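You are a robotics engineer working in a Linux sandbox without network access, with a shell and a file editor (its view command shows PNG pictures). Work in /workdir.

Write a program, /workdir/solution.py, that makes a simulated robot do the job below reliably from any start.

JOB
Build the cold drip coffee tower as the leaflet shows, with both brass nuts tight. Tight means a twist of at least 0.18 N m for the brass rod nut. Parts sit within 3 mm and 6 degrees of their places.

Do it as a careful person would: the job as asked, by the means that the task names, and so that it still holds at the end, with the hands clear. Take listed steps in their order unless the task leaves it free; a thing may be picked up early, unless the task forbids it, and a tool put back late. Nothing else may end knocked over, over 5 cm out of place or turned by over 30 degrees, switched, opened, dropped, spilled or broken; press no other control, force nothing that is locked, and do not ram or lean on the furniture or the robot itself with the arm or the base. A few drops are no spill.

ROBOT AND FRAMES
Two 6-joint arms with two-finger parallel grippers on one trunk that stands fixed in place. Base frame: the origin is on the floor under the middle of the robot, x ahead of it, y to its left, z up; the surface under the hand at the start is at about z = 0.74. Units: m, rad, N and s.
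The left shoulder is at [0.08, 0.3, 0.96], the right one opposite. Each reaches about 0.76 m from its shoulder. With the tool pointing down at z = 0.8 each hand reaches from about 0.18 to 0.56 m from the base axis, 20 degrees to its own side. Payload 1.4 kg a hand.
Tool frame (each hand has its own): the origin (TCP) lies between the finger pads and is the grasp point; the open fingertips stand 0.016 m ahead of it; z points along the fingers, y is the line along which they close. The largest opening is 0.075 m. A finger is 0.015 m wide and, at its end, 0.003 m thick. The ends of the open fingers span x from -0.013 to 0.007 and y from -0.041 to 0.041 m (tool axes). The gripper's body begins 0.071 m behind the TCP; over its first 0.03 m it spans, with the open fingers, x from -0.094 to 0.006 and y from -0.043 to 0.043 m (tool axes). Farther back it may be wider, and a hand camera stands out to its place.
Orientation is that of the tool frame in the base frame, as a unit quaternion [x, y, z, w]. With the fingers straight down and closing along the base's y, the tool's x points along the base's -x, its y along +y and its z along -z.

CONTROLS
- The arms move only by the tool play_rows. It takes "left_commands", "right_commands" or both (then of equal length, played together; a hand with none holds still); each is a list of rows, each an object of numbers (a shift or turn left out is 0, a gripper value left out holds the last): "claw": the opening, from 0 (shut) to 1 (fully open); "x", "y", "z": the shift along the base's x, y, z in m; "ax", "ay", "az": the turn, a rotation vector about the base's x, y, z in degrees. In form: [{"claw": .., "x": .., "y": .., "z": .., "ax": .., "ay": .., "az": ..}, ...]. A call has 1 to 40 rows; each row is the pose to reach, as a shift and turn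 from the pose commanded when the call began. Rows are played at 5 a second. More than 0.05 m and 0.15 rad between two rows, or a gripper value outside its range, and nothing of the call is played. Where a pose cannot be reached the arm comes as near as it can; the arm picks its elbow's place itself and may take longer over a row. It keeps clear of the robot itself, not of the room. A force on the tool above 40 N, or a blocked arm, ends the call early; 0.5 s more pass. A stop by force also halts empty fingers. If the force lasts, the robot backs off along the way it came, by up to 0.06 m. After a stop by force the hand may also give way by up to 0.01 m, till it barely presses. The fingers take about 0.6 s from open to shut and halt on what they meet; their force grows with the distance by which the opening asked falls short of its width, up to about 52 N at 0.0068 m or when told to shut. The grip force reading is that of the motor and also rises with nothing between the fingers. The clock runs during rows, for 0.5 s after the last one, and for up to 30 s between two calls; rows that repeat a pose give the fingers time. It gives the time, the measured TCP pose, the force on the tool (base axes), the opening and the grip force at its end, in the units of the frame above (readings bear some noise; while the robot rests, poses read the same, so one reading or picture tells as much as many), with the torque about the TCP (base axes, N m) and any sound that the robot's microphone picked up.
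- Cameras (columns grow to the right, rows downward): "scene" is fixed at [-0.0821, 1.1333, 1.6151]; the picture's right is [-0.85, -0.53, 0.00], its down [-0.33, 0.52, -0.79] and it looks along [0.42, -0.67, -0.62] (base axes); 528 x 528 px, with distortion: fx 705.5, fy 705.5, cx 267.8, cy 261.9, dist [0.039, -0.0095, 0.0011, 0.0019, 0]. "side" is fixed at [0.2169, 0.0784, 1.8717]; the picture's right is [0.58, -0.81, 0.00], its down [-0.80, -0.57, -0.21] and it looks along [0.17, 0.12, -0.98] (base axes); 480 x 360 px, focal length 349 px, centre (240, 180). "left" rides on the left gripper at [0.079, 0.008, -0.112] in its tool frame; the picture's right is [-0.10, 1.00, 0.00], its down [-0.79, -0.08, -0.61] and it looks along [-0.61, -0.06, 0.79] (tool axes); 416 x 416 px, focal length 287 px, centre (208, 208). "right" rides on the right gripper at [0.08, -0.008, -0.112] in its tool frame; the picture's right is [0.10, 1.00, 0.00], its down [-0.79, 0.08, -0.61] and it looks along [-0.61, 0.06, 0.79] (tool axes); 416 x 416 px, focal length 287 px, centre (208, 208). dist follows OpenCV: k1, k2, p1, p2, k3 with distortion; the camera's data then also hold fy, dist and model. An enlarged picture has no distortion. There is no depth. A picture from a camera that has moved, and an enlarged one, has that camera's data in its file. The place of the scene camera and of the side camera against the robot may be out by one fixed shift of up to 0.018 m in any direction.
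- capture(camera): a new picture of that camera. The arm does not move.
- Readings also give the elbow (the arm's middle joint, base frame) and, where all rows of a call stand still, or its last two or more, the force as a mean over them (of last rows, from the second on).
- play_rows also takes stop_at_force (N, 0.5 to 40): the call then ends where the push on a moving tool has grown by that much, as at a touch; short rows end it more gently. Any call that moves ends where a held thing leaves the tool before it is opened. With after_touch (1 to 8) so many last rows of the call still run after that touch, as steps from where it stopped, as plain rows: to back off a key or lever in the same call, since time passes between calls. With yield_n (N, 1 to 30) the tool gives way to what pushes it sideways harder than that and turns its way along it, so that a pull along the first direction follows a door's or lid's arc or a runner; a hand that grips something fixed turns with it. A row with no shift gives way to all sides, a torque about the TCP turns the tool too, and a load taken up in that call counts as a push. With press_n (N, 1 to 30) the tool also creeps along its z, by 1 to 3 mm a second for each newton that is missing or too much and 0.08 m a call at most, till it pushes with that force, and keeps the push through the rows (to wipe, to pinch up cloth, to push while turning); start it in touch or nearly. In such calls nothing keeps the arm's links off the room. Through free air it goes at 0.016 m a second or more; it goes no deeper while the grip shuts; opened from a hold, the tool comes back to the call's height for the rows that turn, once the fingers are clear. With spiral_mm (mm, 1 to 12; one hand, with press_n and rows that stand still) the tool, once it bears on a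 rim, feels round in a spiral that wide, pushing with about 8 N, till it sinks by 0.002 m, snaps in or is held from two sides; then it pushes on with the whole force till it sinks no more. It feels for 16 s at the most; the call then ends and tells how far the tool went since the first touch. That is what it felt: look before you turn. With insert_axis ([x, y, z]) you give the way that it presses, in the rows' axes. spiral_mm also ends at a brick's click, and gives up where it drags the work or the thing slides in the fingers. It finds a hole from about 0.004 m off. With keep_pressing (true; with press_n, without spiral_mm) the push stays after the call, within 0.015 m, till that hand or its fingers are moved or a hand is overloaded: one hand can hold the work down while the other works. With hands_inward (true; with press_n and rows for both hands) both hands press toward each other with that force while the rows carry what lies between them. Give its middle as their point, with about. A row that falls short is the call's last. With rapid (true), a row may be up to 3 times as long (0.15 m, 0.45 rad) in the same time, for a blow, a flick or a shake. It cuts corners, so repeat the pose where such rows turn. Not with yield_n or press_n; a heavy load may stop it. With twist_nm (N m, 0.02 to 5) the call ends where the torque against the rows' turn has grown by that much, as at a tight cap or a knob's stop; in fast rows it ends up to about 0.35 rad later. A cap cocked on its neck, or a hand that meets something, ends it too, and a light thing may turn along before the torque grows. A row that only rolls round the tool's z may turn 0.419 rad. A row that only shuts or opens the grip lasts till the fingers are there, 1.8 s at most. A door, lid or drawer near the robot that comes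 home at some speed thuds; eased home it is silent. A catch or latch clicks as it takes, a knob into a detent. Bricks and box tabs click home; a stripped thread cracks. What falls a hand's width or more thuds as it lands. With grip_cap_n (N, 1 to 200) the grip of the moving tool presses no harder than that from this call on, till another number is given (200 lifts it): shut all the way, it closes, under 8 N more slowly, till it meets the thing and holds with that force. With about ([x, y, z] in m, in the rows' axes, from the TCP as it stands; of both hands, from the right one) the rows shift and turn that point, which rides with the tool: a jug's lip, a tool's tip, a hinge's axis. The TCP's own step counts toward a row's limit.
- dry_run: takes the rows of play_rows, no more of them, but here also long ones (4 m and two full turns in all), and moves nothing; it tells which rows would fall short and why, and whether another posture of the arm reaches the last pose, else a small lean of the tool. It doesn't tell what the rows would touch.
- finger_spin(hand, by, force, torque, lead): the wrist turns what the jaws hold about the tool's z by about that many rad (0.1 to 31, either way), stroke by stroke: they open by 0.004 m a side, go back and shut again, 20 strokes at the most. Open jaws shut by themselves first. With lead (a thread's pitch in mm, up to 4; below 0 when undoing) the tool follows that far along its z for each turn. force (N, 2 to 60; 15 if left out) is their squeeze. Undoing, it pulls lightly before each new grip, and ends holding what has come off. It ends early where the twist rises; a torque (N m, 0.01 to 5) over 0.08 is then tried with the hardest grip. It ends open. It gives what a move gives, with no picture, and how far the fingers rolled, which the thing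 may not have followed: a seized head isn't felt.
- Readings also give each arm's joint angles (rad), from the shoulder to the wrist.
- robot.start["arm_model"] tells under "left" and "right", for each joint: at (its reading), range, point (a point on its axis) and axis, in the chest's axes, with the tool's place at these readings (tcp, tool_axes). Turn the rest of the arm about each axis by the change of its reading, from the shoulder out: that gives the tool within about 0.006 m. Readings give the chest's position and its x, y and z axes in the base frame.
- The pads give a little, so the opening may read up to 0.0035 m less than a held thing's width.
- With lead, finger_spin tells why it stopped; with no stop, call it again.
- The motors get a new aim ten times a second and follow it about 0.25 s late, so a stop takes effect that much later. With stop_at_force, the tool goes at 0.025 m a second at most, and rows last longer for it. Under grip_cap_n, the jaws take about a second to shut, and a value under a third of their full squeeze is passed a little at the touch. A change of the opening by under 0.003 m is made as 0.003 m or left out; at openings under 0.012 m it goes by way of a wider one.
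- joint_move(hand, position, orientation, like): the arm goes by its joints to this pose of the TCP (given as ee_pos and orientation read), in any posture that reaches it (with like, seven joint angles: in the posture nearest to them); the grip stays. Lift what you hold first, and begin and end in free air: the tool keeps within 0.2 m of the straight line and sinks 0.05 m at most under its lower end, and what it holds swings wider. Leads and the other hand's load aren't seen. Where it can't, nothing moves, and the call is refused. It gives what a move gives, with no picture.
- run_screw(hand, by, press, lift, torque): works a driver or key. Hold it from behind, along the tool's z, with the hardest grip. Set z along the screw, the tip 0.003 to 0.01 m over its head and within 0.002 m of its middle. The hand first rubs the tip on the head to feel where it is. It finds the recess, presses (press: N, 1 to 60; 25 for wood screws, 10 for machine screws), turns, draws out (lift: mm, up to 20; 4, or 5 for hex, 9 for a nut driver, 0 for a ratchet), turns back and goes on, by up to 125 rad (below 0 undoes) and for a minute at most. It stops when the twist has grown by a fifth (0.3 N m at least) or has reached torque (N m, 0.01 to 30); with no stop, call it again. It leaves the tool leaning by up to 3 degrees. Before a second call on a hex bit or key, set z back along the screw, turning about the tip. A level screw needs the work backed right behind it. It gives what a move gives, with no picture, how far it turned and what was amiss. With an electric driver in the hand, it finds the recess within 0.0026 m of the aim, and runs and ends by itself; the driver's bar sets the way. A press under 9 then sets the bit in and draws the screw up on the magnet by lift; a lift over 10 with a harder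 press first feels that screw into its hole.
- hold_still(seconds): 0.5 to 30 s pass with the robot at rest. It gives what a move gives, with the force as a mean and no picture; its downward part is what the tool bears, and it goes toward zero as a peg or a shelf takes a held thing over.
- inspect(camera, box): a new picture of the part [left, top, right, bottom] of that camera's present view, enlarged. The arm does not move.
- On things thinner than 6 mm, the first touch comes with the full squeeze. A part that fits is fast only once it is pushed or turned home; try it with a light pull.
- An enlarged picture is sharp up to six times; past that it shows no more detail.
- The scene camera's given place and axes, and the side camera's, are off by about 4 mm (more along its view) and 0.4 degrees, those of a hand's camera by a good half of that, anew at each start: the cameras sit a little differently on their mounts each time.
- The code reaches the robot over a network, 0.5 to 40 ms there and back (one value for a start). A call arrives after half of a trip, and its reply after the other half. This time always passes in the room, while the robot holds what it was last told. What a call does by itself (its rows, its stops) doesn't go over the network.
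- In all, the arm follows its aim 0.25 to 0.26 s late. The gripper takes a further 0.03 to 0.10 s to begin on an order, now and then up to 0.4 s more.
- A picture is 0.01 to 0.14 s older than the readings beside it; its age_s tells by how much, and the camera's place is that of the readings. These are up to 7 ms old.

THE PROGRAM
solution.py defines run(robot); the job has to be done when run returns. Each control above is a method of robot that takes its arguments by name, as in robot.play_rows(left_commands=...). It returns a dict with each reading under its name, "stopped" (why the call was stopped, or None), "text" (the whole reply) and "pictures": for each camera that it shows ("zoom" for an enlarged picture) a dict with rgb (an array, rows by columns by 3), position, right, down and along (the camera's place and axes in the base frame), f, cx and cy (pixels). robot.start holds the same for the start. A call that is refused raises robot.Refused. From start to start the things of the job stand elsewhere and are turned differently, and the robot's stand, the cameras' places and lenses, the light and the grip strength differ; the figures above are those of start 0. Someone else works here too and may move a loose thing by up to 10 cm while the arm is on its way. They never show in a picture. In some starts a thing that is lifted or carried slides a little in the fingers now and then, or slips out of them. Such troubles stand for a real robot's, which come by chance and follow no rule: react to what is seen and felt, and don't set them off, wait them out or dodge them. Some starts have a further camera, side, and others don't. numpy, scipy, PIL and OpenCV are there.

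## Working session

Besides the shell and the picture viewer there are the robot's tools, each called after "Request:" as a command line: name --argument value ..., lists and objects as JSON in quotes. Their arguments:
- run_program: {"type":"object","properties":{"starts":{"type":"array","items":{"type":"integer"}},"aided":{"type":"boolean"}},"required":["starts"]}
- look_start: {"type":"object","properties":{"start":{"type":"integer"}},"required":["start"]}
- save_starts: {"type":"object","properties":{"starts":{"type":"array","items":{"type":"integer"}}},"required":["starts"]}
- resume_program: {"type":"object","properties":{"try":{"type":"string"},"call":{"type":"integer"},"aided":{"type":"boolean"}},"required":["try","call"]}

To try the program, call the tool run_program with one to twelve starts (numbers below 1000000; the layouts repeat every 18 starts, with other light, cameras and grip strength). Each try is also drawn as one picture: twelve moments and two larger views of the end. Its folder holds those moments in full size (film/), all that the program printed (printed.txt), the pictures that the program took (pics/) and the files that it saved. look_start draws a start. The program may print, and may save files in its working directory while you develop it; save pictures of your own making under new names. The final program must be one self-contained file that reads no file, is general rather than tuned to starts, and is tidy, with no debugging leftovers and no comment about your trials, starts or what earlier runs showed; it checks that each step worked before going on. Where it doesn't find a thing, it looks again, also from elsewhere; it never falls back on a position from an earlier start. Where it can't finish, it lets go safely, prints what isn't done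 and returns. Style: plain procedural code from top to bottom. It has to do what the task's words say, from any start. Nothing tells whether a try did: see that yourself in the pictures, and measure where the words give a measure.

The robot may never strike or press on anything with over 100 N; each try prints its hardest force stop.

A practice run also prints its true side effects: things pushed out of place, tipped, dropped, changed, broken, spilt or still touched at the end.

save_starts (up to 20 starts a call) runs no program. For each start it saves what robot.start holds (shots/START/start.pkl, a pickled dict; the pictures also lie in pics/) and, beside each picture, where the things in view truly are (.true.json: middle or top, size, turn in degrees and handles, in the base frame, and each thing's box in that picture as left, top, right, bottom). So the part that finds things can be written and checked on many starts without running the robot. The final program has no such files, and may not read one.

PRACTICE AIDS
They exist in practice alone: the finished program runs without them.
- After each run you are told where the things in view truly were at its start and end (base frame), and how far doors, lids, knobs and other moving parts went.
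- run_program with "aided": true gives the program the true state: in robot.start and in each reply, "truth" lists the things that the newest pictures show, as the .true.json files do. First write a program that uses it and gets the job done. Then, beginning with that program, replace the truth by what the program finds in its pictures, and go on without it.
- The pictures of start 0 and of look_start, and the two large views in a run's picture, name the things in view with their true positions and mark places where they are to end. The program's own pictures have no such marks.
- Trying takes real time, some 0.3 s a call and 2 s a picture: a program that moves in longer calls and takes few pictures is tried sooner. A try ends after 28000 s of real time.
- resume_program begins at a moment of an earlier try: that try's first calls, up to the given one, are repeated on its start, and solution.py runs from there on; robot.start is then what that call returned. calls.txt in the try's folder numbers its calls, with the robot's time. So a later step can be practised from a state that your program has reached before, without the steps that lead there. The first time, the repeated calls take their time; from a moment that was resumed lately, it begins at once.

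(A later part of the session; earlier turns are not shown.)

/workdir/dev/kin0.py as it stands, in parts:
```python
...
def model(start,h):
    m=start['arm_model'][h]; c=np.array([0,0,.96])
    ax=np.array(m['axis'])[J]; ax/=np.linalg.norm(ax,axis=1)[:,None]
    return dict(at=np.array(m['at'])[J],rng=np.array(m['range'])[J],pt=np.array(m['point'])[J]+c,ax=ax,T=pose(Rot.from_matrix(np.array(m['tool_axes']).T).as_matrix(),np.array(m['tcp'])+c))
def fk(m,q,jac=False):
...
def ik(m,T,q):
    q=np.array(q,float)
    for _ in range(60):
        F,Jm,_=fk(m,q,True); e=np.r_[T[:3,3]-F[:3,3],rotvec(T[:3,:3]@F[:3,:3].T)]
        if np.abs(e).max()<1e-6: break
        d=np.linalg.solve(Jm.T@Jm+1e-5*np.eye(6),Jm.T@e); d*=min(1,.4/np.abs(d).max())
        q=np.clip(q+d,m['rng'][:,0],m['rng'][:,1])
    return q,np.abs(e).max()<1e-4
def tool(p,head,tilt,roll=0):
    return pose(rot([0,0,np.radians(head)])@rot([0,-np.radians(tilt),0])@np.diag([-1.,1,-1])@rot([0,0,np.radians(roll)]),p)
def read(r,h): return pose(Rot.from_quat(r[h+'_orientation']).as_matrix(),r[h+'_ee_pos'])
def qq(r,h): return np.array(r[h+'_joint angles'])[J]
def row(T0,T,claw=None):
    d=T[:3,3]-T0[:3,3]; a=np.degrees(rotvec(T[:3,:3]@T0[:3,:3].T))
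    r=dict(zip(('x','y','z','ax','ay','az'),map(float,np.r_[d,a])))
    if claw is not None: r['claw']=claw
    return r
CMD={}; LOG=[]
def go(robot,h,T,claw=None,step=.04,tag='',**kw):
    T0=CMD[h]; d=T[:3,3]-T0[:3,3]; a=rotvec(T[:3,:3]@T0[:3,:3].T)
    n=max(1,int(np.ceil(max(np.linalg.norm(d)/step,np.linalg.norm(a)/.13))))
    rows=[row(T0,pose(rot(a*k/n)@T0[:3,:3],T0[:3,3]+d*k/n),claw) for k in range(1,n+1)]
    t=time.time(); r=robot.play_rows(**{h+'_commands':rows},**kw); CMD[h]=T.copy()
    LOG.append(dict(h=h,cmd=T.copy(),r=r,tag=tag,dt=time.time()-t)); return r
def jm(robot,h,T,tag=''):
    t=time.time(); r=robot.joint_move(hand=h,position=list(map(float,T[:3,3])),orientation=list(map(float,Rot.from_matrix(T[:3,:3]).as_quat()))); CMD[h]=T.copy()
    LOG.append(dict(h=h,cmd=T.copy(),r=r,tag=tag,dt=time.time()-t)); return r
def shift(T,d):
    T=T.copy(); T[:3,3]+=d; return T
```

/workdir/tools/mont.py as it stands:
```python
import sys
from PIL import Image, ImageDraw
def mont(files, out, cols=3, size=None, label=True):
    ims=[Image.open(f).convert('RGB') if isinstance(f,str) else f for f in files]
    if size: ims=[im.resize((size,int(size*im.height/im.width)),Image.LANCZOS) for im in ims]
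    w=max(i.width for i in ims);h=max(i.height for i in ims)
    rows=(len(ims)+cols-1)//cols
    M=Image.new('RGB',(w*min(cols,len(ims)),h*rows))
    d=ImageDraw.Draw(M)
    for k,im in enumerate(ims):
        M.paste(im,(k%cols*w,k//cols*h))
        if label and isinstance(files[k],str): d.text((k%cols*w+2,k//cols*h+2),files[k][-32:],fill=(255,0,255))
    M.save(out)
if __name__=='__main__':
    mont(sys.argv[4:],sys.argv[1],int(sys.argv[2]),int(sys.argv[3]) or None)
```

Request:
run_program --starts '[7]' --aided true

```text
start 7: the program ran to its end; ended at 75 s after 102 calls; force stops 0; side effects: none; picture: runs/004_start7/film.png
truly, at the start (base frame, m): cork mat middle [0.333, 0.036, 0.744], turned 135.0 degrees; red banded beaker middle [0.565, -0.21, 0.772], turned -136.0 degrees; long wooden spindle middle [0.618, 0.155, 0.784], turned -21.0 degrees; short wooden spindle middle [0.623, 0.468, 0.771], turned 143.0 degrees; wooden yoke middle [0.575, 0.326, 0.745], turned -60.0 degrees; long wooden spindle middle [0.625, 0.051, 0.784], turned 128.0 degrees; short wooden spindle middle [0.641, -0.368, 0.771], turned 137.0 degrees; wooden yoke middle [0.363, -0.107, 0.745], turned -42.0 degrees; green banded grounds cup middle [0.329, 0.32, 0.768], turned -85.0 degrees; blue banded water flask middle [0.351, 0.15, 0.783], turned 5.0 degrees; steel stem sieve middle [0.6, -0.081, 0.761], turned -40.0 degrees; white drip spreader middle [0.467, -0.24, 0.747], turned -5.0 degrees; blue drip valve middle [0.574, -0.306, 0.792], turned 47.0 degrees; wooden flask lid middle [0.421, 0.252, 0.747], turned -177.0 degrees; brass rod nut middle [0.386, 0.431, 0.748], turned 43.0 degrees; brass rod nut middle [0.306, -0.255, 0.748], turned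 -43.0 degrees
truly, at the end (base frame, m): cork mat middle [0.333, 0.036, 0.744], turned 135.0 degrees; red banded beaker middle [0.565, -0.21, 0.772], turned -136.0 degrees; long wooden spindle middle [0.618, 0.155, 0.784], turned -21.0 degrees; short wooden spindle middle [0.623, 0.468, 0.771], turned 143.0 degrees; wooden yoke middle [0.575, 0.326, 0.745], turned -60.0 degrees; long wooden spindle middle [0.625, 0.051, 0.784], turned 128.0 degrees; short wooden spindle middle [0.641, -0.368, 0.771], turned 137.0 degrees; wooden yoke middle [0.363, -0.107, 0.745], turned -42.0 degrees; green banded grounds cup middle [0.329, 0.32, 0.768], turned -85.0 degrees; blue banded water flask middle [0.351, 0.15, 0.783], turned 5.0 degrees; steel stem sieve middle [0.6, -0.081, 0.761], turned -40.0 degrees; white drip spreader middle [0.467, -0.24, 0.747], turned -5.0 degrees; blue drip valve middle [0.574, -0.306, 0.792], turned 47.0 degrees; wooden flask lid middle [0.421, 0.252, 0.747], turned -177.0 degrees; brass rod nut middle [0.386, 0.431, 0.748], turned 43.0 degrees; brass rod nut middle [0.306, -0.255, 0.748], turned -43.0 degrees
1 is at the shoulder); short by 0.286 m and 0.0 rad; no clear posture reaches the last pose from here)', 'truth': [{'name': 'cork mat', 'centre': [0.333, 0.036, 0.744], 'size': [0.058, 0.058, 0.009], 'yaw': 135.0, 'tilt': 0, 'foot_top_z': [0.74, 0.749]}, {'name': 'red banded beaker', 'centre': [0.565, -0.21, 0.772], 'size': [0.056, 0.056, 0.065], 'yaw': -136.0, 'tilt': 0, 'foot_top_z': [0.74, 0.805]}, {'name': 'long wooden spindle', 'centre': [0.618, 0.155, 0.784], 'size': [0.026, 0.026, 0.088], 'yaw': -21.0, 'tilt': 0, 'foot_top_z': [0.74, 0.828]}, {'name': 'short wooden spindle', 'centre': [0.623, 0.468, 0.771], 'size': [0.026, 0.026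, 0.062], 'yaw': 143.0, 'tilt': 0, 'foot_top_z': [0.74, 0.802]}, {'name': 'wooden yoke', 'centre': [0.575, 0.326, 0.745], 'size': [0.17, 0.068, 0.01], 'yaw': -60.0, 'tilt': 0, 'foot_top_z': [0.74, 0.75]}, {'name': 'long wooden spindle', 'centre': [0.625, 0.051, 0.784], 'size': [0.026, 0.026, 0.088], 'yaw': 128.0, 'tilt': 0, 'foot_top_z': [0.74, 0.828]}, {'name': 'short wooden spindle', 'centre': [0.641, -0.368, 0.771], 'size': [0.026, 0.026, 0.062], 'yaw': 137.0, 'tilt': 0, 'foot_top_z': [0.74, 0.802]}, {'name': 'wooden yoke', 'centre': [0.363, -0.107, 0.745], 'size': [0.17, 0.068, 0.01], 'yaw': -42.0, 'tilt': 0, 'foot_top_z': [0.74, 0.75]}, {'name': 'green banded grounds cup', 'centre': [0.329, 0.32, 0.768], 'size': [0.054, 0.054, 0.056], 'yaw': -85.0, 'tilt': 0, 'foot_top_z': [0.74, 0.796]}, {'name': 'blue banded water flask', 'centre': [0.351, 0.15, 0.783], 'size': [0.056, 0.056, 0.086], 'yaw': 5.0, 'tilt': 0, 'foot_top_z': [0.74, 0.826]}, {'name': 'steel stem sieve', 'centre': [0.6, -0.081, 0.761], 'size': [0.032, 0.032, 0.043], 'yaw': -40.0, 'tilt': 0, 'foot_top_z': [0.74, 0.783]}, {'name': 'white drip spreader', 'centre': [0.467, -0.24, 0.747], 'size': [0.056, 0.056, 0.014], 'yaw': -5.0, 'tilt': 0, 'foot_top_z': [0.74, 0.754]}, {'name': 'blue drip valve', 'centre': [0.574, -0.306, 0.792], 'size': [0.032, 0.032, 0.104], 'yaw': 47.0, 'tilt': 0, 'foot_top_z': [0.74, 0.844]}, {'name': 'wooden flask lid', 'centre': [0.421, 0.252, 0.747], 'size': [0.058, 0.058, 0.015], 'yaw': -177.0, 'tilt': 0, 'foot_top_z': [0.74, 0.755]}, {'name': 'brass rod nut', 'centre': [0.386, 0.431, 0.748], 'size': [0.026, 0.026, 0.016], 'yaw': 43.0, 'tilt': 0, 'foot_top_z': [0.74, 0.756]}, {'name': 'brass rod nut', 'centre': [0.306, -0.255, 0.748], 'size': [0.026, 0.026, 0.016], 'yaw': -43.0, 'tilt':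 0, 'foot_top_z': [0.74, 0.756]}], 'pictures': {}}
```

```bash
cd /workdir; d=$(ls -d runs/* | tail -1); ls $d $d/pics | head -30; cut -c1-500 $d/printed.txt | grep -v ^right_; head -c 600 $d/calls.txt; python3 - <<'EOF'
import sys; sys.path.insert(0,'dev')
from kin0 import *
S,L=pickle.load(open('runs/004_start7/log.pkl','rb'))
m=model(S,'left')
np.set_printoptions(precision=1)
for l in L[:1]+L[2::3]:
    r=l['r'];T=read(r,'left');q=qq(r,'left');qc,_=ik(m,l['cmd'],q)
    print(l['tag'],(l['cmd'][:3,3]-L[0]['cmd'][:3,3])*1e3,(T[:3,3]-L[0]['cmd'][:3,3])*1e3,(q-qc)*1e3,(fk(m,q)[:3,3]-T[:3,3])*1e3,r['left_force'])
EOF
```

```text
runs/004_start7:
calls.txt
film
film.png
log.pkl
pics
printed.txt
solution.py

runs/004_start7/pics:
000_left.json
000_left.png
000_right.json
000_right.png
000_scene.json
000_scene.png
000_side.json
000_side.png
112_left.json
112_left.png
113_zoom.json
113_zoom.png
114_scene.json
114_scene.png
t: 0.9
left_ee_pos: [0.4101, 0.1512, 1.0433]
left_orientation: [0.179, 0.959, -0.052, 0.213]
left_force: [0.3, -1.3, -2.5]
left_torque: [0.02, 0.14, 0.04]
left_opening: 0.075
left_grasp_force: 0.1
left_joint angles: [0.393, 0.201, 0.0, 1.368, 1.131, 1.557, 0.026]
left_elbow: [0.1272, 0.272, 1.2191]
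chest position: [-0.0002, -0.0, 0.9602]
chest axes: [[1.0, 0.0, 0.0], [0.0, 1.0, 0.0], [0.0, 0.0, 1.0]] []
t: 69.1
left_ee_pos: [0.4203, 0.1464, 1.0519]
left_orientation: [0.206, 0.945, -0.059, 0.248]
left_force: [-3.2, -0.1, -4.9]
left_torque: [-0.09, -0.11, 0.02]
left_opening: 0.075
left_grasp_force: 0.0
left_joint angles: [0.396, 0.18, 0.0, 1.379, 1.068, 1.546, -0.026]
left_elbow: [0.1219, 0.274, 1.22]
left joints allow a turn about the tool's z of: [2.094, -2.094]
chest position: [-0.0002, -0.0, 0.9602]
chest axes: [[1.0, 0.0, 0.0], [0.0, 1.0, 0.0], [0.0, 0.0, 1.0]] []
t: 74.6
left_ee_pos: [0.4202, 0.1465, 1.0519]
left_orientation: [0.206, 0.945, -0.059, 0.248]
left_force: [-3.2, 0.7, -4.7]
left_mean force: [-3.11, 0.1, -4.55]
left_torque: [-0.1, -0.1, 0.06]
left_opening: 0.075
left_grasp_force: 0.0
left_joint angles: [0.396, 0.18, 0.0, 1.379, 1.068, 1.546, -0.026]
left_elbow: [0.1219, 0.274, 1.22]
chest position: [-0.0002, -0.0, 0.9602]
chest axes: [[1.0, 0.0, 0.0], [0.0, 1.0, 0.0], [0.0, 0.0, 1.0]]
[1.1276 0.7997 0.7704 0.7642 0.785  0.8466 0.98   1.9327 0.8189 0.7742]
1.4586021900177002 taken dict_keys(['stopped', 'text', 'taken', 'truth', 'pictures'])
0.7643826007843018
1.0363872051239014
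0.13724088668823242 {'stopped': None, 'text': 'left hand would fall short: row 2 (row 2: joint 4 at its end (1 is at the shoulder); short by 0.286 m and 0.0 rad; no clear posture reaches the last pose from here)', 'left hand would fall short': 'row 2 (row 2: joint 4 at its end (1 is at the shoulder); short by 0.286 m and 0.0 rad; no clear posture reaches the last pose from here)', 'truth': [{'name': 'cork mat', 'centre': [0.333, 0.036, 0.744], 'size': [0.058, 0.058, 0.009], 'yaw': 135.0, 'tilt':
1 0.9 s joint_move
2 1.6 s play_rows
3 2.3 s play_rows
4 3.0 s play_rows
5 3.8 s play_rows
6 4.5 s play_rows
7 5.2 s play_rows
8 5.9 s play_rows
9 6.6 s play_rows
10 7.3 s play_rows
11 8.0 s play_rows
12 8.7 s play_rows
13 9.4 s play_rows
14 10.1 s play_rows
15 10.8 s play_rows
16 11.5 s play_rows
17 12.2 s play_rows
18 13.0 s play_rows
19 13.7 s play_rows
20 14.4 s play_rows
21 15.1 s play_rows
22 15.8 s play_rows
23 16.5 s play_rows
24 17.2 s play_rows
25 17.9 s play_rows
26 18.6 s play_rows
27 19.3 s play_rows
28 20.0 s play_rows
29 20.7 s play_rows
30 21.4 s play_rows
31 22.2 s play_rows
3jm [0. 0. 0.] [ -9.9   1.2 -16.7] [ 3.5 26.9 13.  41.8  9.7 66.6] [ 0.1 -0.1 -0.2] [0.3, -1.3, -2.5]
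0 [4. 0. 0.] [ -2.2   0.9 -11.8] [ 7.9 11.8 19.  17.7 11.8 16.3] [-0.2 -0.2 -0. ] [-2.9, 0.4, -4.1]
0 [10.  0.  0.] [ 3.4  0.5 -2.1] [  8.2 -10.1  16.   10.5  15.   16.9] [ 0.5  0.4 -0.1] [-6.7, 0.9, -4.8]
0 [16.  0.  0.] [ 8.2  1.3 -0.3] [  9.4 -24.5  29.    3.7  18.1  17.2] [-0.1  0.2 -0.1] [-8.5, 2.0, -5.9]
0 [10.  0.  0.] [8.1 1.1 0.1] [ 3.2 -1.1 -2.  10.5 15.  11.9] [0.1 0.4 0.1] [-1.5, -0.6, 0.4]
0 [4. 0. 0.] [ 4.4  2.  -6.8] [-1.1 21.8 -7.  14.7 11.8  6.3] [ 0.2  0.  -0.3] [6.6, -2.2, 4.6]
0 [-2.  0.  0.] [-0.4  2.3 -7.9] [-2.7 27.4 -9.9 17.2 10.5  1.7] [-0.3  0.1 -0.4] [7.9, -3.1, 6.5]
0 [-8.  0.  0.] [-4.7  3.7 -8.4] [ -9.5  30.7 -13.   16.1   7.2  -4.2] [-0.1  0.4  0.2] [8.1, -2.3, 5.1]
0 [-14.   0.   0.] [-10.6   4.2  -5.7] [-11.5  27.6 -17.1  17.4   3.7  -8.3] [ 0.1  0.1 -0. ] [8.4, -2.5, 5.7]
0 [-12.   0.   0.] [-12.1   3.8  -6.3] [-7.1 17.3 -1.8 16.4  4.8 -6.2] [-0.1  0.4 -0.6] [2.4, 0.8, 0.1]
0 [-6.  0.  0.] [-11.4   4.9  -6.7] [-3.2 -4.7 23.6 10.9  8.3 -2.2] [ 0.1  0.2 -0.1] [-3.0, 1.7, -4.0]
0 [0. 0. 0.] [-6.5  3.8 -0.2] [  1.5 -24.1  26.    4.8   9.7   3.6] [-0.3 -0.1  0.2] [-6.6, 2.1, -4.3]
1 [0. 6. 0.] [-4.2  8.   0.8] [  5.7 -13.2  11.5   6.   17.7  12.6] [ 0.  -0.1 -0.2] [-6.6, 1.0, -2.7]
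1 [ 0. 12.  0.] [-2.5 12.8  1.1] [ 6.1 -4.7 -0.4  6.9 16.9 14.8] [ 0.5 -0.3  0.1] [-3.1, -0.7, -2.5]
1 [ 0. 14.  0.] [-1.  16.6  1.3] [-0.4 -2.  -3.6  9.1 14.7  8.6] [ 0.1  0.1 -0.2] [-1.2, -0.2, 0.4]
1 [0. 8. 0.] [-1.6 14.3  1. ] [ -9.9 -10.3   8.1   6.3   8.5  -3.7] [ 0.   0.  -0.4] [-3.2, 2.8, -1.6]
1 [0. 2. 0.] [-4.5  7.1  0.9] [ -7.1 -19.1  16.4   5.2   0.3 -12.8] [0.5 0.1 0.4] [-6.5, 3.5, -5.4]
1 [ 0. -4.  0.] [-4.2  1.9  0.5] [-11.2 -19.3  20.3   3.8  -6.7 -13.7] [ 0.1 -0.1 -0.3] [-7.5, 3.5, -6.4]
1 [  0. -10.   0.] [-4.1 -5.7  0.8] [ -9.  -18.9  19.9   2.1 -12.6 -15.4] [-0.1 -0.2 -0.4] [-6.2, 5.1, -5.6]
1 [  0. -16.   0.] [ -4.3 -12.5   0.7] [-10.6 -20.   22.1   0.1 -20.4 -14.9] [-0.1  0.1 -0.3] [-5.6, 5.0, -6.4]
1 [  0. -10.   0.] [ -3.  -10.8   1.5] [ -1.   -9.9   5.9   2.1 -12.6  -1.4] [0.1 0.3 0.1] [-3.2, 1.6, -2.5]
1 [ 0. -4.  0.] [-2.2 -8.8  1.6] [ 9.8 -0.3 -5.7  3.8 -6.7 10.3] [ 0.  -0.2  0.1] [-3.1, 0.1, -2.1]
2 [0. 0. 2.] [-0.5 -4.5  1.8] [ 8.5  3.5 -1.9 -3.9 -1.3 17.6] [ 0.2 -0.1 -0.2] [0.1, -2.3, 0.1]
2 [0. 0. 8.] [-1.6 -4.1  4.6] [  8.5  -4.2  20.2 -16.4  -1.3  17.6] [ 0.1  0.  -0.2] [-5.1, 1.8, -5.1]
2 [ 0.  0. 14.] [-2.  -3.2 13.3] [  6.5 -12.6  22.6 -18.3  -1.3  16.6] [ 0.1  0.2 -0.3] [-6.4, 0.7, -6.1]
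2 [ 0.  0. 12.] [-2.1 -3.4 17.9] [ 6.5 -9.7 -7.4  2.7 -1.3 16.6] [ 0.1  0.5 -0.2] [-0.4, -1.4, 1.1]
2 [0. 0. 6.] [-4.2 -1.6  9.2] [  6.5  -1.5 -12.3  22.5  -1.3  14.6] [-0.3 -0.2 -0.5] [2.3, -2.7, 4.7]
2 [0. 0. 0.] [-2.4 -2.5  3.2] [  6.5   5.9 -22.   22.8  -1.3  14.6] [-0.  -0.2 -0.1] [3.8, -3.2, 4.7]
2 [ 0.  0. -6.] [-2.3 -2.5 -7.3] [  6.5  12.6 -13.6  20.7  -1.3  14.6] [-0.3 -0.1 -0.6] [4.2, -3.8, 4.4]
2 [  0.   0. -12.] [ -2.1  -2.8 -15.3] [  6.5  18.5 -14.1  21.2  -1.3  14.6] [-0.   0.  -0.6] [5.9, -4.5, 5.1]
2 [  0.   0. -14.] [ -1.   -3.2 -19.9] [ 6.5 20.4 -7.4 10.7 -1.3 14.6] [ 0.1 -0.1 -0.1] [2.7, -2.4, 2.0]
2 [ 0.  0. -8.] [ -0.2  -3.5 -18.3] [  6.5  14.6  18.8 -12.8  -1.3  14.6] [-0.3 -0.  -0.2] [-2.3, -0.2, -4.7]
2 [ 0.  0. -2.] [ 1.1 -4.1 -7.7] [  6.5   8.2  13.  -17.5  -1.3  14.6] [ 0.  -0.1 -0.1] [-4.3, 0.9, -5.0]
```

```bash
cd /workdir; cat dev/kin0.py - > solution.py <<'EOF'
def qest(m,r,h):
    q=qq(r,h); T=read(r,h); F,Jm,_=fk(m,q,True)
    A=np.vstack([Jm[:3]/1e-4,np.eye(6)/5e-4]); b=np.r_[(T[:3,3]-F[:3,3])/1e-4,np.zeros(6)]
    return q+np.linalg.lstsq(A,b,rcond=None)[0]
def run(robot):
    rng=np.random.default_rng(0)
    M={h:model(robot.start,h) for h in ('left','right')}
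    jm(robot,'left',tool([.52,.3,1.03],0,30)); r=jm(robot,'right',tool([.42,-.3,.95],0,10))
    band=np.array([10,25,20,20,18,17])*1e-3
    out=[]
    for k in range(120):
        kw={};rec={}
        for h in M:
            q=qest(M[h],r,h)
            u=band*rng.uniform(.5,1.5,6)*rng.choice([-1,1],6)
            if k<40: seq=[0,1]
            elif k<80: seq=[0,1,0]
            else: seq=[0,.6,.7,.8,.9,1]
            kw[h+'_commands']=[row(CMD[h],fk(M[h],q+u*s)) for s in seq]
            CMD[h]=fk(M[h],q+u*seq[-1]); rec[h]=(q,u,q+u*seq[-1])
        r=robot.play_rows(**kw)
        out.append({h:rec[h]+(qest(M[h],r,h),np.r_[r[h+'_force'],r[h+'_torque']]) for h in M})
    robot.start.pop('pictures')
    pickle.dump((robot.start,out),open('log.pkl','wb'))
EOF
```

```text
(no output)
```

Request:
run_program --starts '[7,12]' --aided true

```text
start 7: the program ran to its end; ended at 155 s after 122 calls; force stops 0; side effects: none; picture: runs/005_start7/film.png
truly, at the start (base frame, m): cork mat middle [0.333, 0.036, 0.744], turned 135.0 degrees; red banded beaker middle [0.565, -0.21, 0.772], turned -136.0 degrees; long wooden spindle middle [0.618, 0.155, 0.784], turned -21.0 degrees; short wooden spindle middle [0.623, 0.468, 0.771], turned 143.0 degrees; wooden yoke middle [0.575, 0.326, 0.745], turned -60.0 degrees; long wooden spindle middle [0.625, 0.051, 0.784], turned 128.0 degrees; short wooden spindle middle [0.641, -0.368, 0.771], turned 137.0 degrees; wooden yoke middle [0.363, -0.107, 0.745], turned -42.0 degrees; green banded grounds cup middle [0.329, 0.32, 0.768], turned -85.0 degrees; blue banded water flask middle [0.351, 0.15, 0.783], turned 5.0 degrees; steel stem sieve middle [0.6, -0.081, 0.761], turned -40.0 degrees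; white drip spreader middle [0.467, -0.24, 0.747], turned -5.0 degrees; blue drip valve middle [0.574, -0.306, 0.792], turned 47.0 degrees; wooden flask lid middle [0.421, 0.252, 0.747], turned -177.0 degrees; brass rod nut middle [0.386, 0.431, 0.748], turned 43.0 degrees; brass rod nut middle [0.306, -0.255, 0.748], turned -43.0 degrees
truly, at the end (base frame, m): cork mat middle [0.333, 0.036, 0.744], turned 135.0 degrees; red banded beaker middle [0.565, -0.21, 0.772], turned -136.0 degrees; long wooden spindle middle [0.618, 0.155, 0.784], turned -21.0 degrees; short wooden spindle middle [0.623, 0.468, 0.771], turned 143.0 degrees; wooden yoke middle [0.575, 0.326, 0.745], turned -60.0 degrees; long wooden spindle middle [0.625, 0.051, 0.784], turned 128.0 degrees; short wooden spindle middle [0.641, -0.368, 0.771], turned 137.0 degrees; wooden yoke middle [0.363, -0.107, 0.745], turned -42.0 degrees; green banded grounds cup middle [0.329, 0.32, 0.768], turned -85.0 degrees; blue banded water flask middle [0.351, 0.15, 0.783], turned 5.0 degrees; steel stem sieve middle [0.6, -0.081, 0.761], turned -40.0 degrees; white drip spreader middle [0.467, -0.24, 0.747], turned -5.0 degrees; blue drip valve middle [0.574, -0.306, 0.792], turned 47.0 degrees; wooden flask lid middle [0.421, 0.252, 0.747], turned -177.0 degrees; brass rod nut middle [0.386, 0.431, 0.748], turned 43.0 degrees; brass rod nut middle [0.306, -0.255, 0.748], turned -43.0 degrees

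start 12: the program ran to its end; ended at 154 s after 122 calls; force stops 0; side effects: none; picture: runs/005_start12/film.png
truly, at the start (base frame, m): cork mat middle [0.58, -0.062, 0.744], turned -151.0 degrees; red banded beaker middle [0.541, -0.534, 0.772], turned 66.0 degrees; long wooden spindle middle [0.332, 0.265, 0.784], turned -89.0 degrees; short wooden spindle middle [0.358, 0.168, 0.771], turned -119.0 degrees; wooden yoke middle [0.516, 0.179, 0.745], turned 103.0 degrees; long wooden spindle middle [0.575, -0.163, 0.784], turned 37.0 degrees; short wooden spindle middle [0.298, -0.285, 0.771], turned -162.0 degrees; wooden yoke middle [0.423, -0.245, 0.745], turned -103.0 degrees; green banded grounds cup middle [0.442, 0.33, 0.768], turned -71.0 degrees; blue banded water flask middle [0.7, 0.225, 0.783], turned 103.0 degrees; steel stem sieve middle [0.256, -0.175, 0.761], turned -64.0 degrees; white drip spreader middle [0.548, -0.259, 0.747], turned 69.0 degrees; blue drip valve middle [0.578, -0.362, 0.792], turned 73.0 degrees; wooden flask lid middle [0.566, 0.368, 0.747], turned 20.0 degrees; brass rod nut middle [0.308, -0.06, 0.748], turned 9.0 degrees; brass rod nut middle [0.303, 0.113, 0.748], turned 117.0 degrees
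truly, at the end (base frame, m): cork mat middle [0.58, -0.062, 0.744], turned -151.0 degrees; red banded beaker middle [0.541, -0.534, 0.772], turned 66.0 degrees; long wooden spindle middle [0.332, 0.265, 0.784], turned -89.0 degrees; short wooden spindle middle [0.358, 0.168, 0.771], turned -119.0 degrees; wooden yoke middle [0.516, 0.179, 0.745], turned 103.0 degrees; long wooden spindle middle [0.575, -0.163, 0.784], turned 37.0 degrees; short wooden spindle middle [0.298, -0.285, 0.771], turned -162.0 degrees; wooden yoke middle [0.423, -0.245, 0.745], turned -103.0 degrees; green banded grounds cup middle [0.442, 0.33, 0.768], turned -71.0 degrees; blue banded water flask middle [0.7, 0.225, 0.783], turned 103.0 degrees; steel stem sieve middle [0.256, -0.175, 0.761], turned -64.0 degrees; white drip spreader middle [0.548, -0.259, 0.747], turned 69.0 degrees; blue drip valve middle [0.578, -0.362, 0.792], turned 73.0 degrees; wooden flask lid middle [0.566, 0.368, 0.747], turned 20.0 degrees; brass rod nut middle [0.308, -0.06, 0.748], turned 9.0 degrees; brass rod nut middle [0.303, 0.113, 0.748], turned 117.0 degrees
```

```bash
cd /workdir; ls -l --time-style=full-iso runs/*/log.pkl; cat > /tmp/a.py <<'EOF'
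import sys,glob; sys.path.insert(0,'dev')
from kin0 import *
I=np.full((4*200,6*260,3),255,np.uint8)
for a,f in enumerate(sorted(glob.glob('runs/*/log.pkl'))[-2:]):
  S,L=pickle.load(open(f,'rb'))
  for b,h in enumerate(('left','right')):
    m=model(S,h)
    tau=np.array([fk(m,l[h][3],True)[1].T@l[h][4] for l in L]); e=np.array([l[h][3]-l[h][2] for l in L])
    print(h,[np.polyfit(e[:,j],tau[:,j],1).round(2).tolist() for j in range(6)],[np.std(tau[:,j]-np.polyval(np.polyfit(e[:,j],tau[:,j],1),e[:,j])).round(2).item() for j in range(6)])
    for j in range(6):
        ox,oy=j*260+130,(a*2+b)*200+100
        for g in range(-4,5): cv2.line(I,(ox+g*30,oy-90),(ox+g*30,oy+90),(220,)*3 if g else (0,0,0))
        for g in range(-3,4): cv2.line(I,(ox-120,oy+g*30),(ox+120,oy+g*30),(220,)*3)
        for k,l in enumerate(L):
            q,u,_,q2,_=l[h]
            cv2.circle(I,(int(ox+u[j]*3000),int(oy-(q2-q)[j]*6000)),2,[(255,0,0),(0,160,0),(0,0,255)][k//40],-1)
cv2.imwrite('/tmp/m.png',I)
EOF
python3 /tmp/a.py
```

```text
-rw-r--r-- 1 agent agent 2828044 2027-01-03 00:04:36.418058338 +0000 runs/004_start7/log.pkl
-rw-r--r-- 1 agent agent  100951 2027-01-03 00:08:41.327702446 +0000 runs/005_start12/log.pkl
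-rw-r--r-- 1 agent agent  100946 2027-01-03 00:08:41.702047323 +0000 runs/005_start7/log.pkl
left [[44.32, 0.01], [5.64, 0.08], [99.87, -0.29], [14.45, -0.02], [4.41, 0.01], [5.66, -0.01]] [0.24, 0.92, 1.07, 1.2, 0.13, 0.04]
right [[32.32, -0.01], [2.95, -0.01], [95.43, -0.36], [21.95, -0.17], [5.32, -0.0], [5.81, -0.0]] [0.18, 0.67, 0.77, 0.99, 0.14, 0.05]
left [[41.42, 0.03], [1.27, 0.17], [93.72, 0.02], [8.73, 0.08], [5.22, 0.01], [6.53, 0.01]] [0.25, 0.95, 1.26, 1.32, 0.13, 0.05]
right [[35.94, -0.02], [2.1, 0.05], [92.04, -0.21], [21.18, -0.08], [4.89, -0.0], [6.04, -0.01]] [0.17, 0.63, 0.95, 1.02, 0.14, 0.05]
```

View /tmp/m.png

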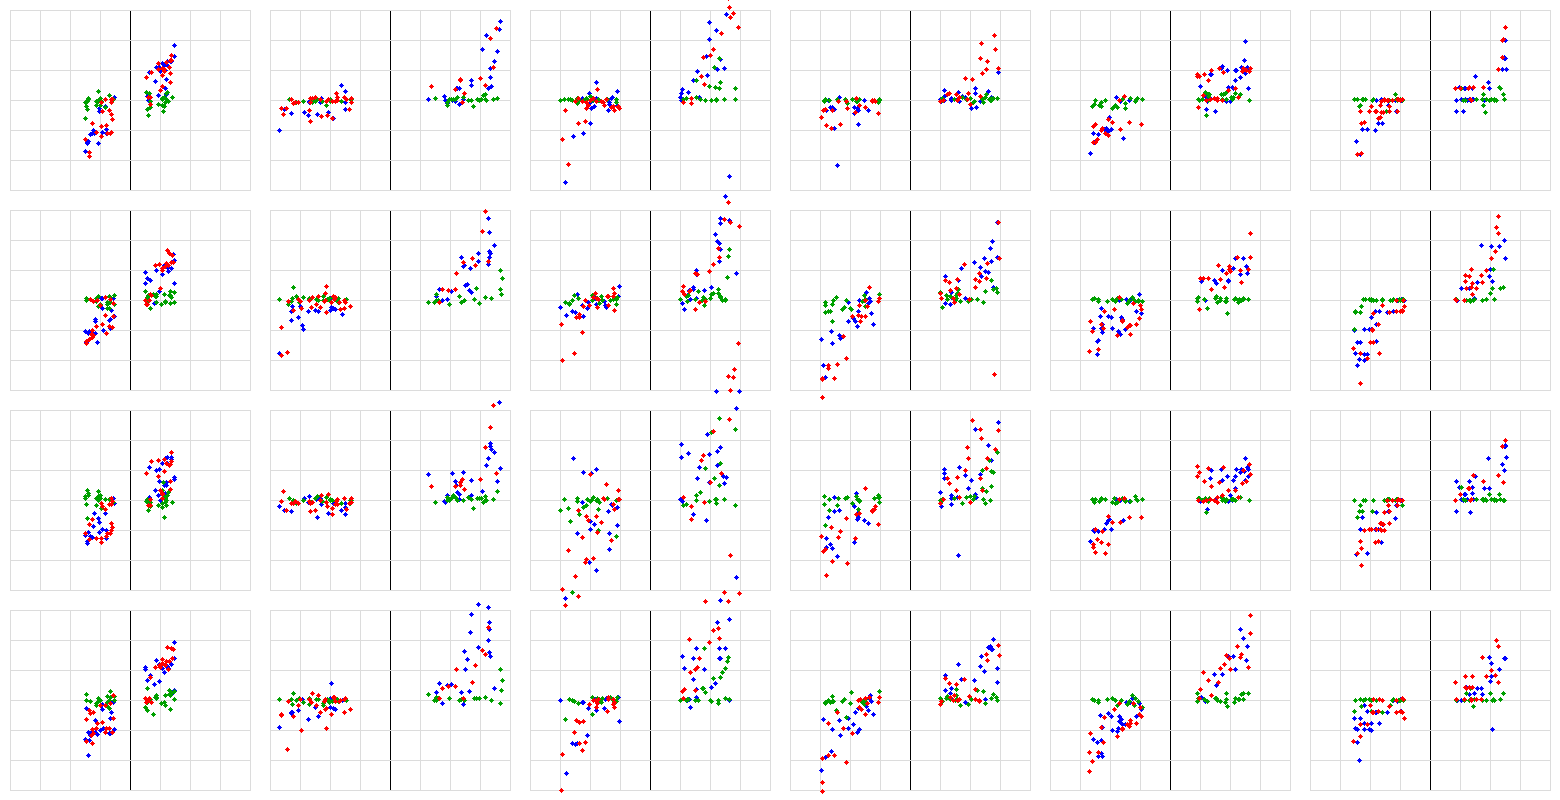

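```bash
cd /workdir; cat dev/kin0.py - > solution.py <<'EOF'
def qest(m,r,h):
    q=qq(r,h); T=read(r,h); F,Jm,_=fk(m,q,True)
    A=np.vstack([Jm[:3]/1e-4,np.eye(6)/5e-4]); b=np.r_[(T[:3,3]-F[:3,3])/1e-4,np.zeros(6)]
    return q+np.linalg.lstsq(A,b,rcond=None)[0]
def run(robot):
    rng=np.random.default_rng(1)
    M={h:model(robot.start,h) for h in ('left','right')}
    SG={'left':1,'right':-1}
    out=dict(start=robot.start,tiles={},views=[],small=[],grip=[])
    for h in M:
        CMD[h]=read(robot.start,h); go(robot,h,shift(CMD[h],[0,0,1.03-CMD[h][2,3]]))
        r=jm(robot,h,tool([.12,.58*SG[h],1.03],78*SG[h],15))
    for c in ('scene','side'):
        H,W=robot.start['pictures'][c]['rgb'].shape[:2]
        out['tiles'][c]=[robot.inspect(camera=c,box=[W//3*i,H//3*j,W//3*(i+1),H//3*(j+1)])['pictures']['zoom'] for j in range(3) for i in range(3)]
    def joint_go(h,q1):
        q0,_=ik(M[h],CMD[h],qq(r,h)); n=int(np.abs(q1-q0).sum()/.09)+2
        path=[fk(M[h],q0+(q1-q0)*k/n) for k in range(1,n+1)]
        for a in range(0,n,40):
            rr=robot.play_rows(**{h+'_commands':[row(CMD[h],T) for T in path[a:a+40]]}); CMD[h]=path[a:a+40][-1]
        return rr
    for h in M:
        s=SG[h]; m=M[h]; poses=[]
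        while len(poses)<24:
            az=rng.uniform(-60,30); rad=rng.uniform(.2,.52); z=rng.uniform(1.0,1.12)
            if len(poses)>=18: az=rng.uniform(12,35); z=rng.uniform(.88,.95); rad=rng.uniform(.36,.58)
            tilt=rng.uniform(-5,35); head=np.clip(az,-40,0)+rng.uniform(-50,35)
            T=tool([.06+rad*np.cos(np.radians(az)),s*(.3+rad*np.sin(np.radians(az))),z],s*head,tilt)
            q,ok=ik(m,T,m['at'])
            if ok and (np.abs(q[:,None]-m['rng']).min()>.06): poses.append((len(poses)>=18,az,q))
        poses.sort(key=lambda a:(a[0],a[1]))
        for _,_,q in poses:
            r=joint_go(h,q)
            out['views'].append(dict(h=h,r=r,qc=q,pic=robot.capture(camera=h)['pictures'][h]))
        r=joint_go(h,ik(m,tool([.42,.3*s,1.02],-20*s,10),m['at'])[0])
        band=np.array([10,25,20,20,18,17])*1e-3
        for k in range(30):
            q=qest(m,r,h); u=band*rng.uniform(-1.5,1.5,6)*(k>0)
            r=go(robot,h,fk(m,q+u))
            out['small'].append(dict(h=h,r=r,qc=q+u,pic=robot.capture(camera=h)['pictures'][h]))
        r=jm(robot,h,tool([.25,.45*s,1.03],40*s,15))
    pickle.dump(out,open('log.pkl','wb'))
EOF
```

```text
(no output)
```

Request:
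run_program --starts '[7,13,3]' --aided true

```text
start 7: the program ran to its end; ended at 316 s after 244 calls; force stops 0; side effects: none; picture: runs/006_start7/film.png
truly, at the start (base frame, m): cork mat middle [0.333, 0.036, 0.744], turned 135.0 degrees; red banded beaker middle [0.565, -0.21, 0.772], turned -136.0 degrees; long wooden spindle middle [0.618, 0.155, 0.784], turned -21.0 degrees; short wooden spindle middle [0.623, 0.468, 0.771], turned 143.0 degrees; wooden yoke middle [0.575, 0.326, 0.745], turned -60.0 degrees; long wooden spindle middle [0.625, 0.051, 0.784], turned 128.0 degrees; short wooden spindle middle [0.641, -0.368, 0.771], turned 137.0 degrees; wooden yoke middle [0.363, -0.107, 0.745], turned -42.0 degrees; green banded grounds cup middle [0.329, 0.32, 0.768], turned -85.0 degrees; blue banded water flask middle [0.351, 0.15, 0.783], turned 5.0 degrees; steel stem sieve middle [0.6, -0.081, 0.761], turned -40.0 degrees; white drip spreader middle [0.467, -0.24, 0.747], turned -5.0 degrees; blue drip valve middle [0.574, -0.306, 0.792], turned 47.0 degrees; wooden flask lid middle [0.421, 0.252, 0.747], turned -177.0 degrees; brass rod nut middle [0.386, 0.431, 0.748], turned 43.0 degrees; brass rod nut middle [0.306, -0.255, 0.748], turned -43.0 degrees
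truly, at the end (base frame, m): cork mat middle [0.333, 0.036, 0.744], turned 135.0 degrees; red banded beaker middle [0.565, -0.21, 0.772], turned -136.0 degrees; long wooden spindle middle [0.618, 0.155, 0.784], turned -21.0 degrees; short wooden spindle middle [0.623, 0.468, 0.771], turned 143.0 degrees; wooden yoke middle [0.575, 0.326, 0.745], turned -60.0 degrees; long wooden spindle middle [0.625, 0.051, 0.784], turned 128.0 degrees; short wooden spindle middle [0.641, -0.368, 0.771], turned 137.0 degrees; wooden yoke middle [0.363, -0.107, 0.745], turned -42.0 degrees; green banded grounds cup middle [0.329, 0.32, 0.768], turned -85.0 degrees; blue banded water flask middle [0.351, 0.15, 0.783], turned 5.0 degrees; steel stem sieve middle [0.6, -0.081, 0.761], turned -40.0 degrees; white drip spreader middle [0.467, -0.24, 0.747], turned -5.0 degrees; blue drip valve middle [0.574, -0.306, 0.792], turned 47.0 degrees; wooden flask lid middle [0.421, 0.252, 0.747], turned -177.0 degrees; brass rod nut middle [0.386, 0.431, 0.748], turned 43.0 degrees; brass rod nut middle [0.306, -0.255, 0.748], turned -43.0 degrees

start 13: the program ran to its end; ended at 321 s after 244 calls; force stops 0; side effects: none; picture: runs/006_start13/film.png
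truly, at the start (base frame, m): cork mat middle [0.337, 0.055, 0.744], turned 102.0 degrees; red banded beaker middle [0.396, -0.216, 0.772], turned 11.0 degrees; long wooden spindle middle [0.607, 0.333, 0.784], turned -41.0 degrees; short wooden spindle middle [0.585, 0.27, 0.771], turned 85.0 degrees; wooden yoke middle [0.376, 0.338, 0.745], turned 111.0 degrees; long wooden spindle middle [0.733, -0.379, 0.784], turned -98.0 degrees; short wooden spindle middle [0.632, -0.189, 0.771], turned -105.0 degrees; wooden yoke middle [0.493, -0.35, 0.745], turned -91.0 degrees; green banded grounds cup middle [0.418, 0.155, 0.768], turned -20.0 degrees; blue banded water flask middle [0.516, 0.349, 0.783], turned 132.0 degrees; steel stem sieve middle [0.612, -0.042, 0.761], turned 11.0 degrees; white drip spreader middle [0.387, -0.482, 0.747], turned 136.0 degrees; blue drip valve middle [0.347, -0.371, 0.792], turned 46.0 degrees; wooden flask lid middle [0.612, 0.495, 0.747], turned -73.0 degrees; brass rod nut middle [0.315, 0.175, 0.748], turned -150.0 degrees; brass rod nut middle [0.413, -0.078, 0.748], turned -99.0 degrees
truly, at the end (base frame, m): cork mat middle [0.337, 0.055, 0.744], turned 102.0 degrees; red banded beaker middle [0.396, -0.216, 0.772], turned 11.0 degrees; long wooden spindle middle [0.607, 0.333, 0.784], turned -41.0 degrees; short wooden spindle middle [0.585, 0.27, 0.771], turned 85.0 degrees; wooden yoke middle [0.376, 0.338, 0.745], turned 111.0 degrees; long wooden spindle middle [0.733, -0.379, 0.784], turned -98.0 degrees; short wooden spindle middle [0.632, -0.189, 0.771], turned -105.0 degrees; wooden yoke middle [0.493, -0.35, 0.745], turned -91.0 degrees; green banded grounds cup middle [0.418, 0.155, 0.768], turned -20.0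 degrees; blue banded water flask middle [0.516, 0.349, 0.783], turned 132.0 degrees; steel stem sieve middle [0.612, -0.042, 0.761], turned 11.0 degrees; white drip spreader middle [0.387, -0.482, 0.747], turned 136.0 degrees; blue drip valve middle [0.347, -0.371, 0.792], turned 46.0 degrees; wooden flask lid middle [0.612, 0.495, 0.747], turned -73.0 degrees; brass rod nut middle [0.315, 0.175, 0.748], turned -150.0 degrees; brass rod nut middle [0.413, -0.078, 0.748], turned -99.0 degrees

start 3: the program ran to its end; ended at 317 s after 244 calls; force stops 0; side effects: none; picture: runs/006_start3/film.png
truly, at the start (base frame, m): cork mat middle [0.624, 0.123, 0.744], turned -88.0 degrees; red banded beaker middle [0.555, -0.117, 0.772], turned 150.0 degrees; long wooden spindle middle [0.454, 0.241, 0.784], turned -79.0 degrees; short wooden spindle middle [0.401, 0.461, 0.771], turned 68.0 degrees; wooden yoke middle [0.509, 0.368, 0.745], turned -74.0 degrees; long wooden spindle middle [0.697, -0.167, 0.784], turned 13.0 degrees; short wooden spindle middle [0.411, -0.2, 0.771], turned -1.0 degrees; wooden yoke middle [0.33, -0.095, 0.745], turned -101.0 degrees; green banded grounds cup middle [0.342, 0.372, 0.768], turned -73.0 degrees; blue banded water flask middle [0.393, 0.165, 0.783], turned -7.0 degrees; steel stem sieve middle [0.596, 0.0, 0.761], turned -147.0 degrees; white drip spreader middle [0.489, -0.314, 0.747], turned 163.0 degrees; blue drip valve middle [0.601, -0.234, 0.792], turned 171.0 degrees; wooden flask lid middle [0.618, 0.261, 0.747], turned -86.0 degrees; brass rod nut middle [0.629, 0.361, 0.748], turned 172.0 degrees; brass rod nut middle [0.413, 0.103, 0.748], turned 173.0 degrees
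truly, at the end (base frame, m): cork mat middle [0.624, 0.123, 0.744], turned -88.0 degrees; red banded beaker middle [0.555, -0.117, 0.772], turned 150.0 degrees; long wooden spindle middle [0.454, 0.241, 0.784], turned -79.0 degrees; short wooden spindle middle [0.401, 0.461, 0.771], turned 68.0 degrees; wooden yoke middle [0.509, 0.368, 0.745], turned -74.0 degrees; long wooden spindle middle [0.697, -0.167, 0.784], turned 13.0 degrees; short wooden spindle middle [0.411, -0.2, 0.771], turned -1.0 degrees; wooden yoke middle [0.33, -0.095, 0.745], turned -101.0 degrees; green banded grounds cup middle [0.342, 0.372, 0.768], turned -73.0 degrees; blue banded water flask middle [0.393, 0.165, 0.783], turned -7.0 degrees; steel stem sieve middle [0.596, 0.0, 0.761], turned -147.0 degrees; white drip spreader middle [0.489, -0.314, 0.747], turned 163.0 degrees; blue drip valve middle [0.601, -0.234, 0.792], turned 171.0 degrees; wooden flask lid middle [0.618, 0.261, 0.747], turned -86.0 degrees; brass rod nut middle [0.629, 0.361, 0.748], turned 172.0 degrees; brass rod nut middle [0.413, 0.103, 0.748], turned 173.0 degrees
```

```bash
cd /workdir; ls -l --time-style=full-iso runs/006*/log.pkl; df -h . | tail -1; python3 tools/mont.py /tmp/m.png 5 320 $(ls runs/006_start13/pics/*_left.png | sed -n '2,25p' | awk 'NR%5==1') $(ls runs/006_start3/pics/*_right.png | sed -n '2,25p' | awk 'NR%5==1')
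```

```text
-rw-r--r-- 1 agent agent 71175904 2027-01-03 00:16:32.710026171 +0000 runs/006_start13/log.pkl
-rw-r--r-- 1 agent agent 71176178 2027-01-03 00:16:23.562026581 +0000 runs/006_start3/log.pkl
-rw-r--r-- 1 agent agent 71176283 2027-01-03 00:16:30.578026266 +0000 runs/006_start7/log.pkl
/dev/vda        252G  1.8G   80G   3% /
```

View /tmp/m.png

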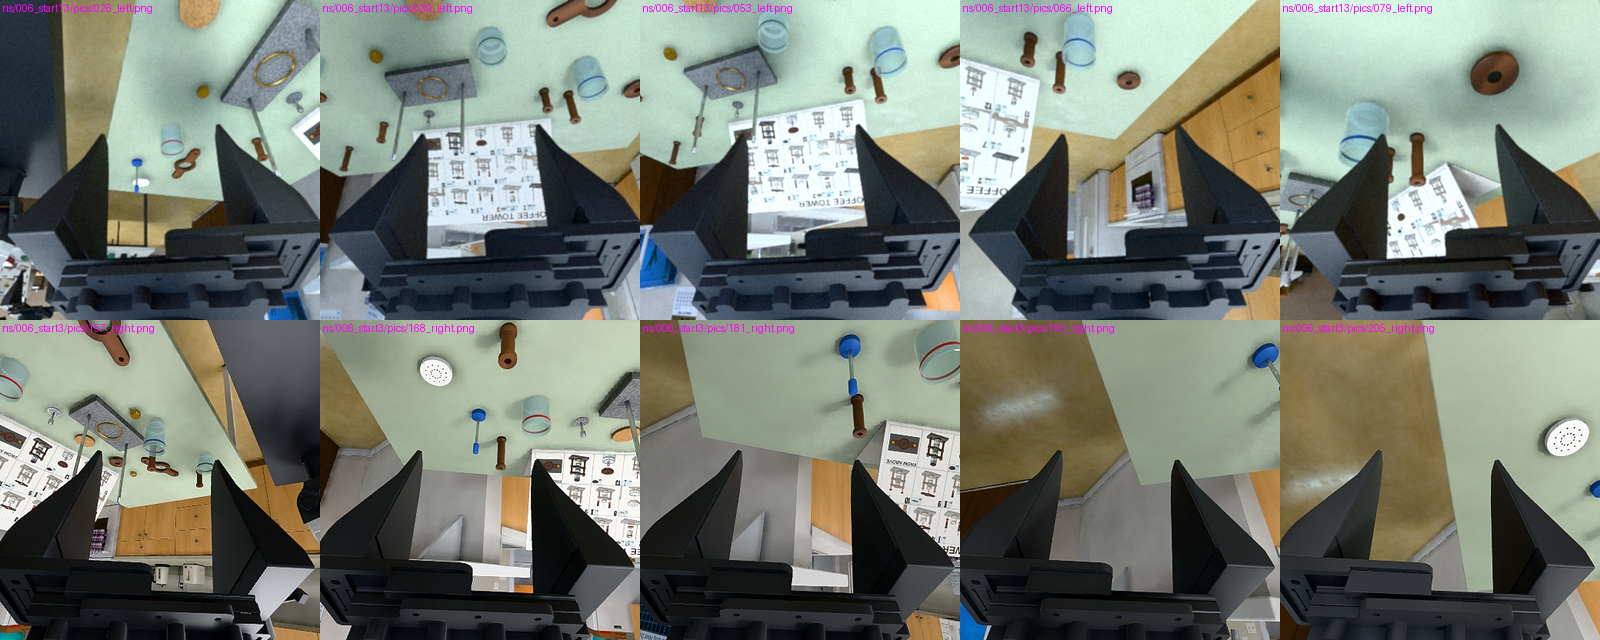

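```bash
cd /workdir; cat > tools/rect.py <<'EOF'
import numpy as np, cv2, json
def load(f):
    p=json.load(open(f.replace('.png','.json'))); p['rgb']=cv2.imread(f)[:,:,::-1].copy()
    for k in ('position','right','down','along'): p[k]=np.array(p[k])
    return p
def proj(p,X):
    d=np.asarray(X)-p['position']; z=d@p['along']
    return np.stack([p['cx']+p['f']*(d@p['right'])/z, p['cy']+p['f']*(d@p['down'])/z],-1)
def rect(p,c,R=40,z0=-25,z1=115,s=5):
    d=np.array(c)-p['position']; d[2]=0; d/=np.linalg.norm(d); u=np.array([d[1],-d[0],0])
    a,z=np.meshgrid(np.arange(-R*s,R*s)/s,np.arange(z1*s,z0*s,-1)/s)
    uv=proj(p,np.array(c)+a[...,None]*u*1e-3+z[...,None]*np.array([0,0,1e-3])).astype(np.float32)
    I=cv2.remap(p['rgb'],uv[...,0],uv[...,1],cv2.INTER_CUBIC); I=(255*(I/255.)**.75).astype(np.uint8)
    for g in range(-R,R,10):
        for h in range(z0//10*10,z1,10):
            cv2.drawMarker(I,((g+R)*s,(z1-h)*s),(255,0,255),0,4)
            if g==-R: cv2.putText(I,str(h),(3,(z1-h)*s),0,.4,(255,0,255))
    return I
EOF
python3 - <<'EOF'
import sys; sys.path.insert(0,'tools')
from rect import *
d='runs/003_start7/pics/%03d_zoom.png'
A=[rect(load(d%k),c+[.74],R) for k,c,R in [(3,[.618,.155],30),(13,[.574,-.306],30),(10,[.351,.15],40),(9,[.329,.32],40),(11,[.6,-.081],20)]]
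B=[rect(load(d%k),c+[.74],R,-25,45) for k,c,R in [(1,[.333,.036],40),(12,[.467,-.24],40),(14,[.421,.252],40),(16,[.306,-.255],40)]]
cv2.imwrite('/tmp/m.png',np.vstack([np.hstack(A),np.hstack(B)])[:,:,::-1])
EOF
```

```text
(no output)
```

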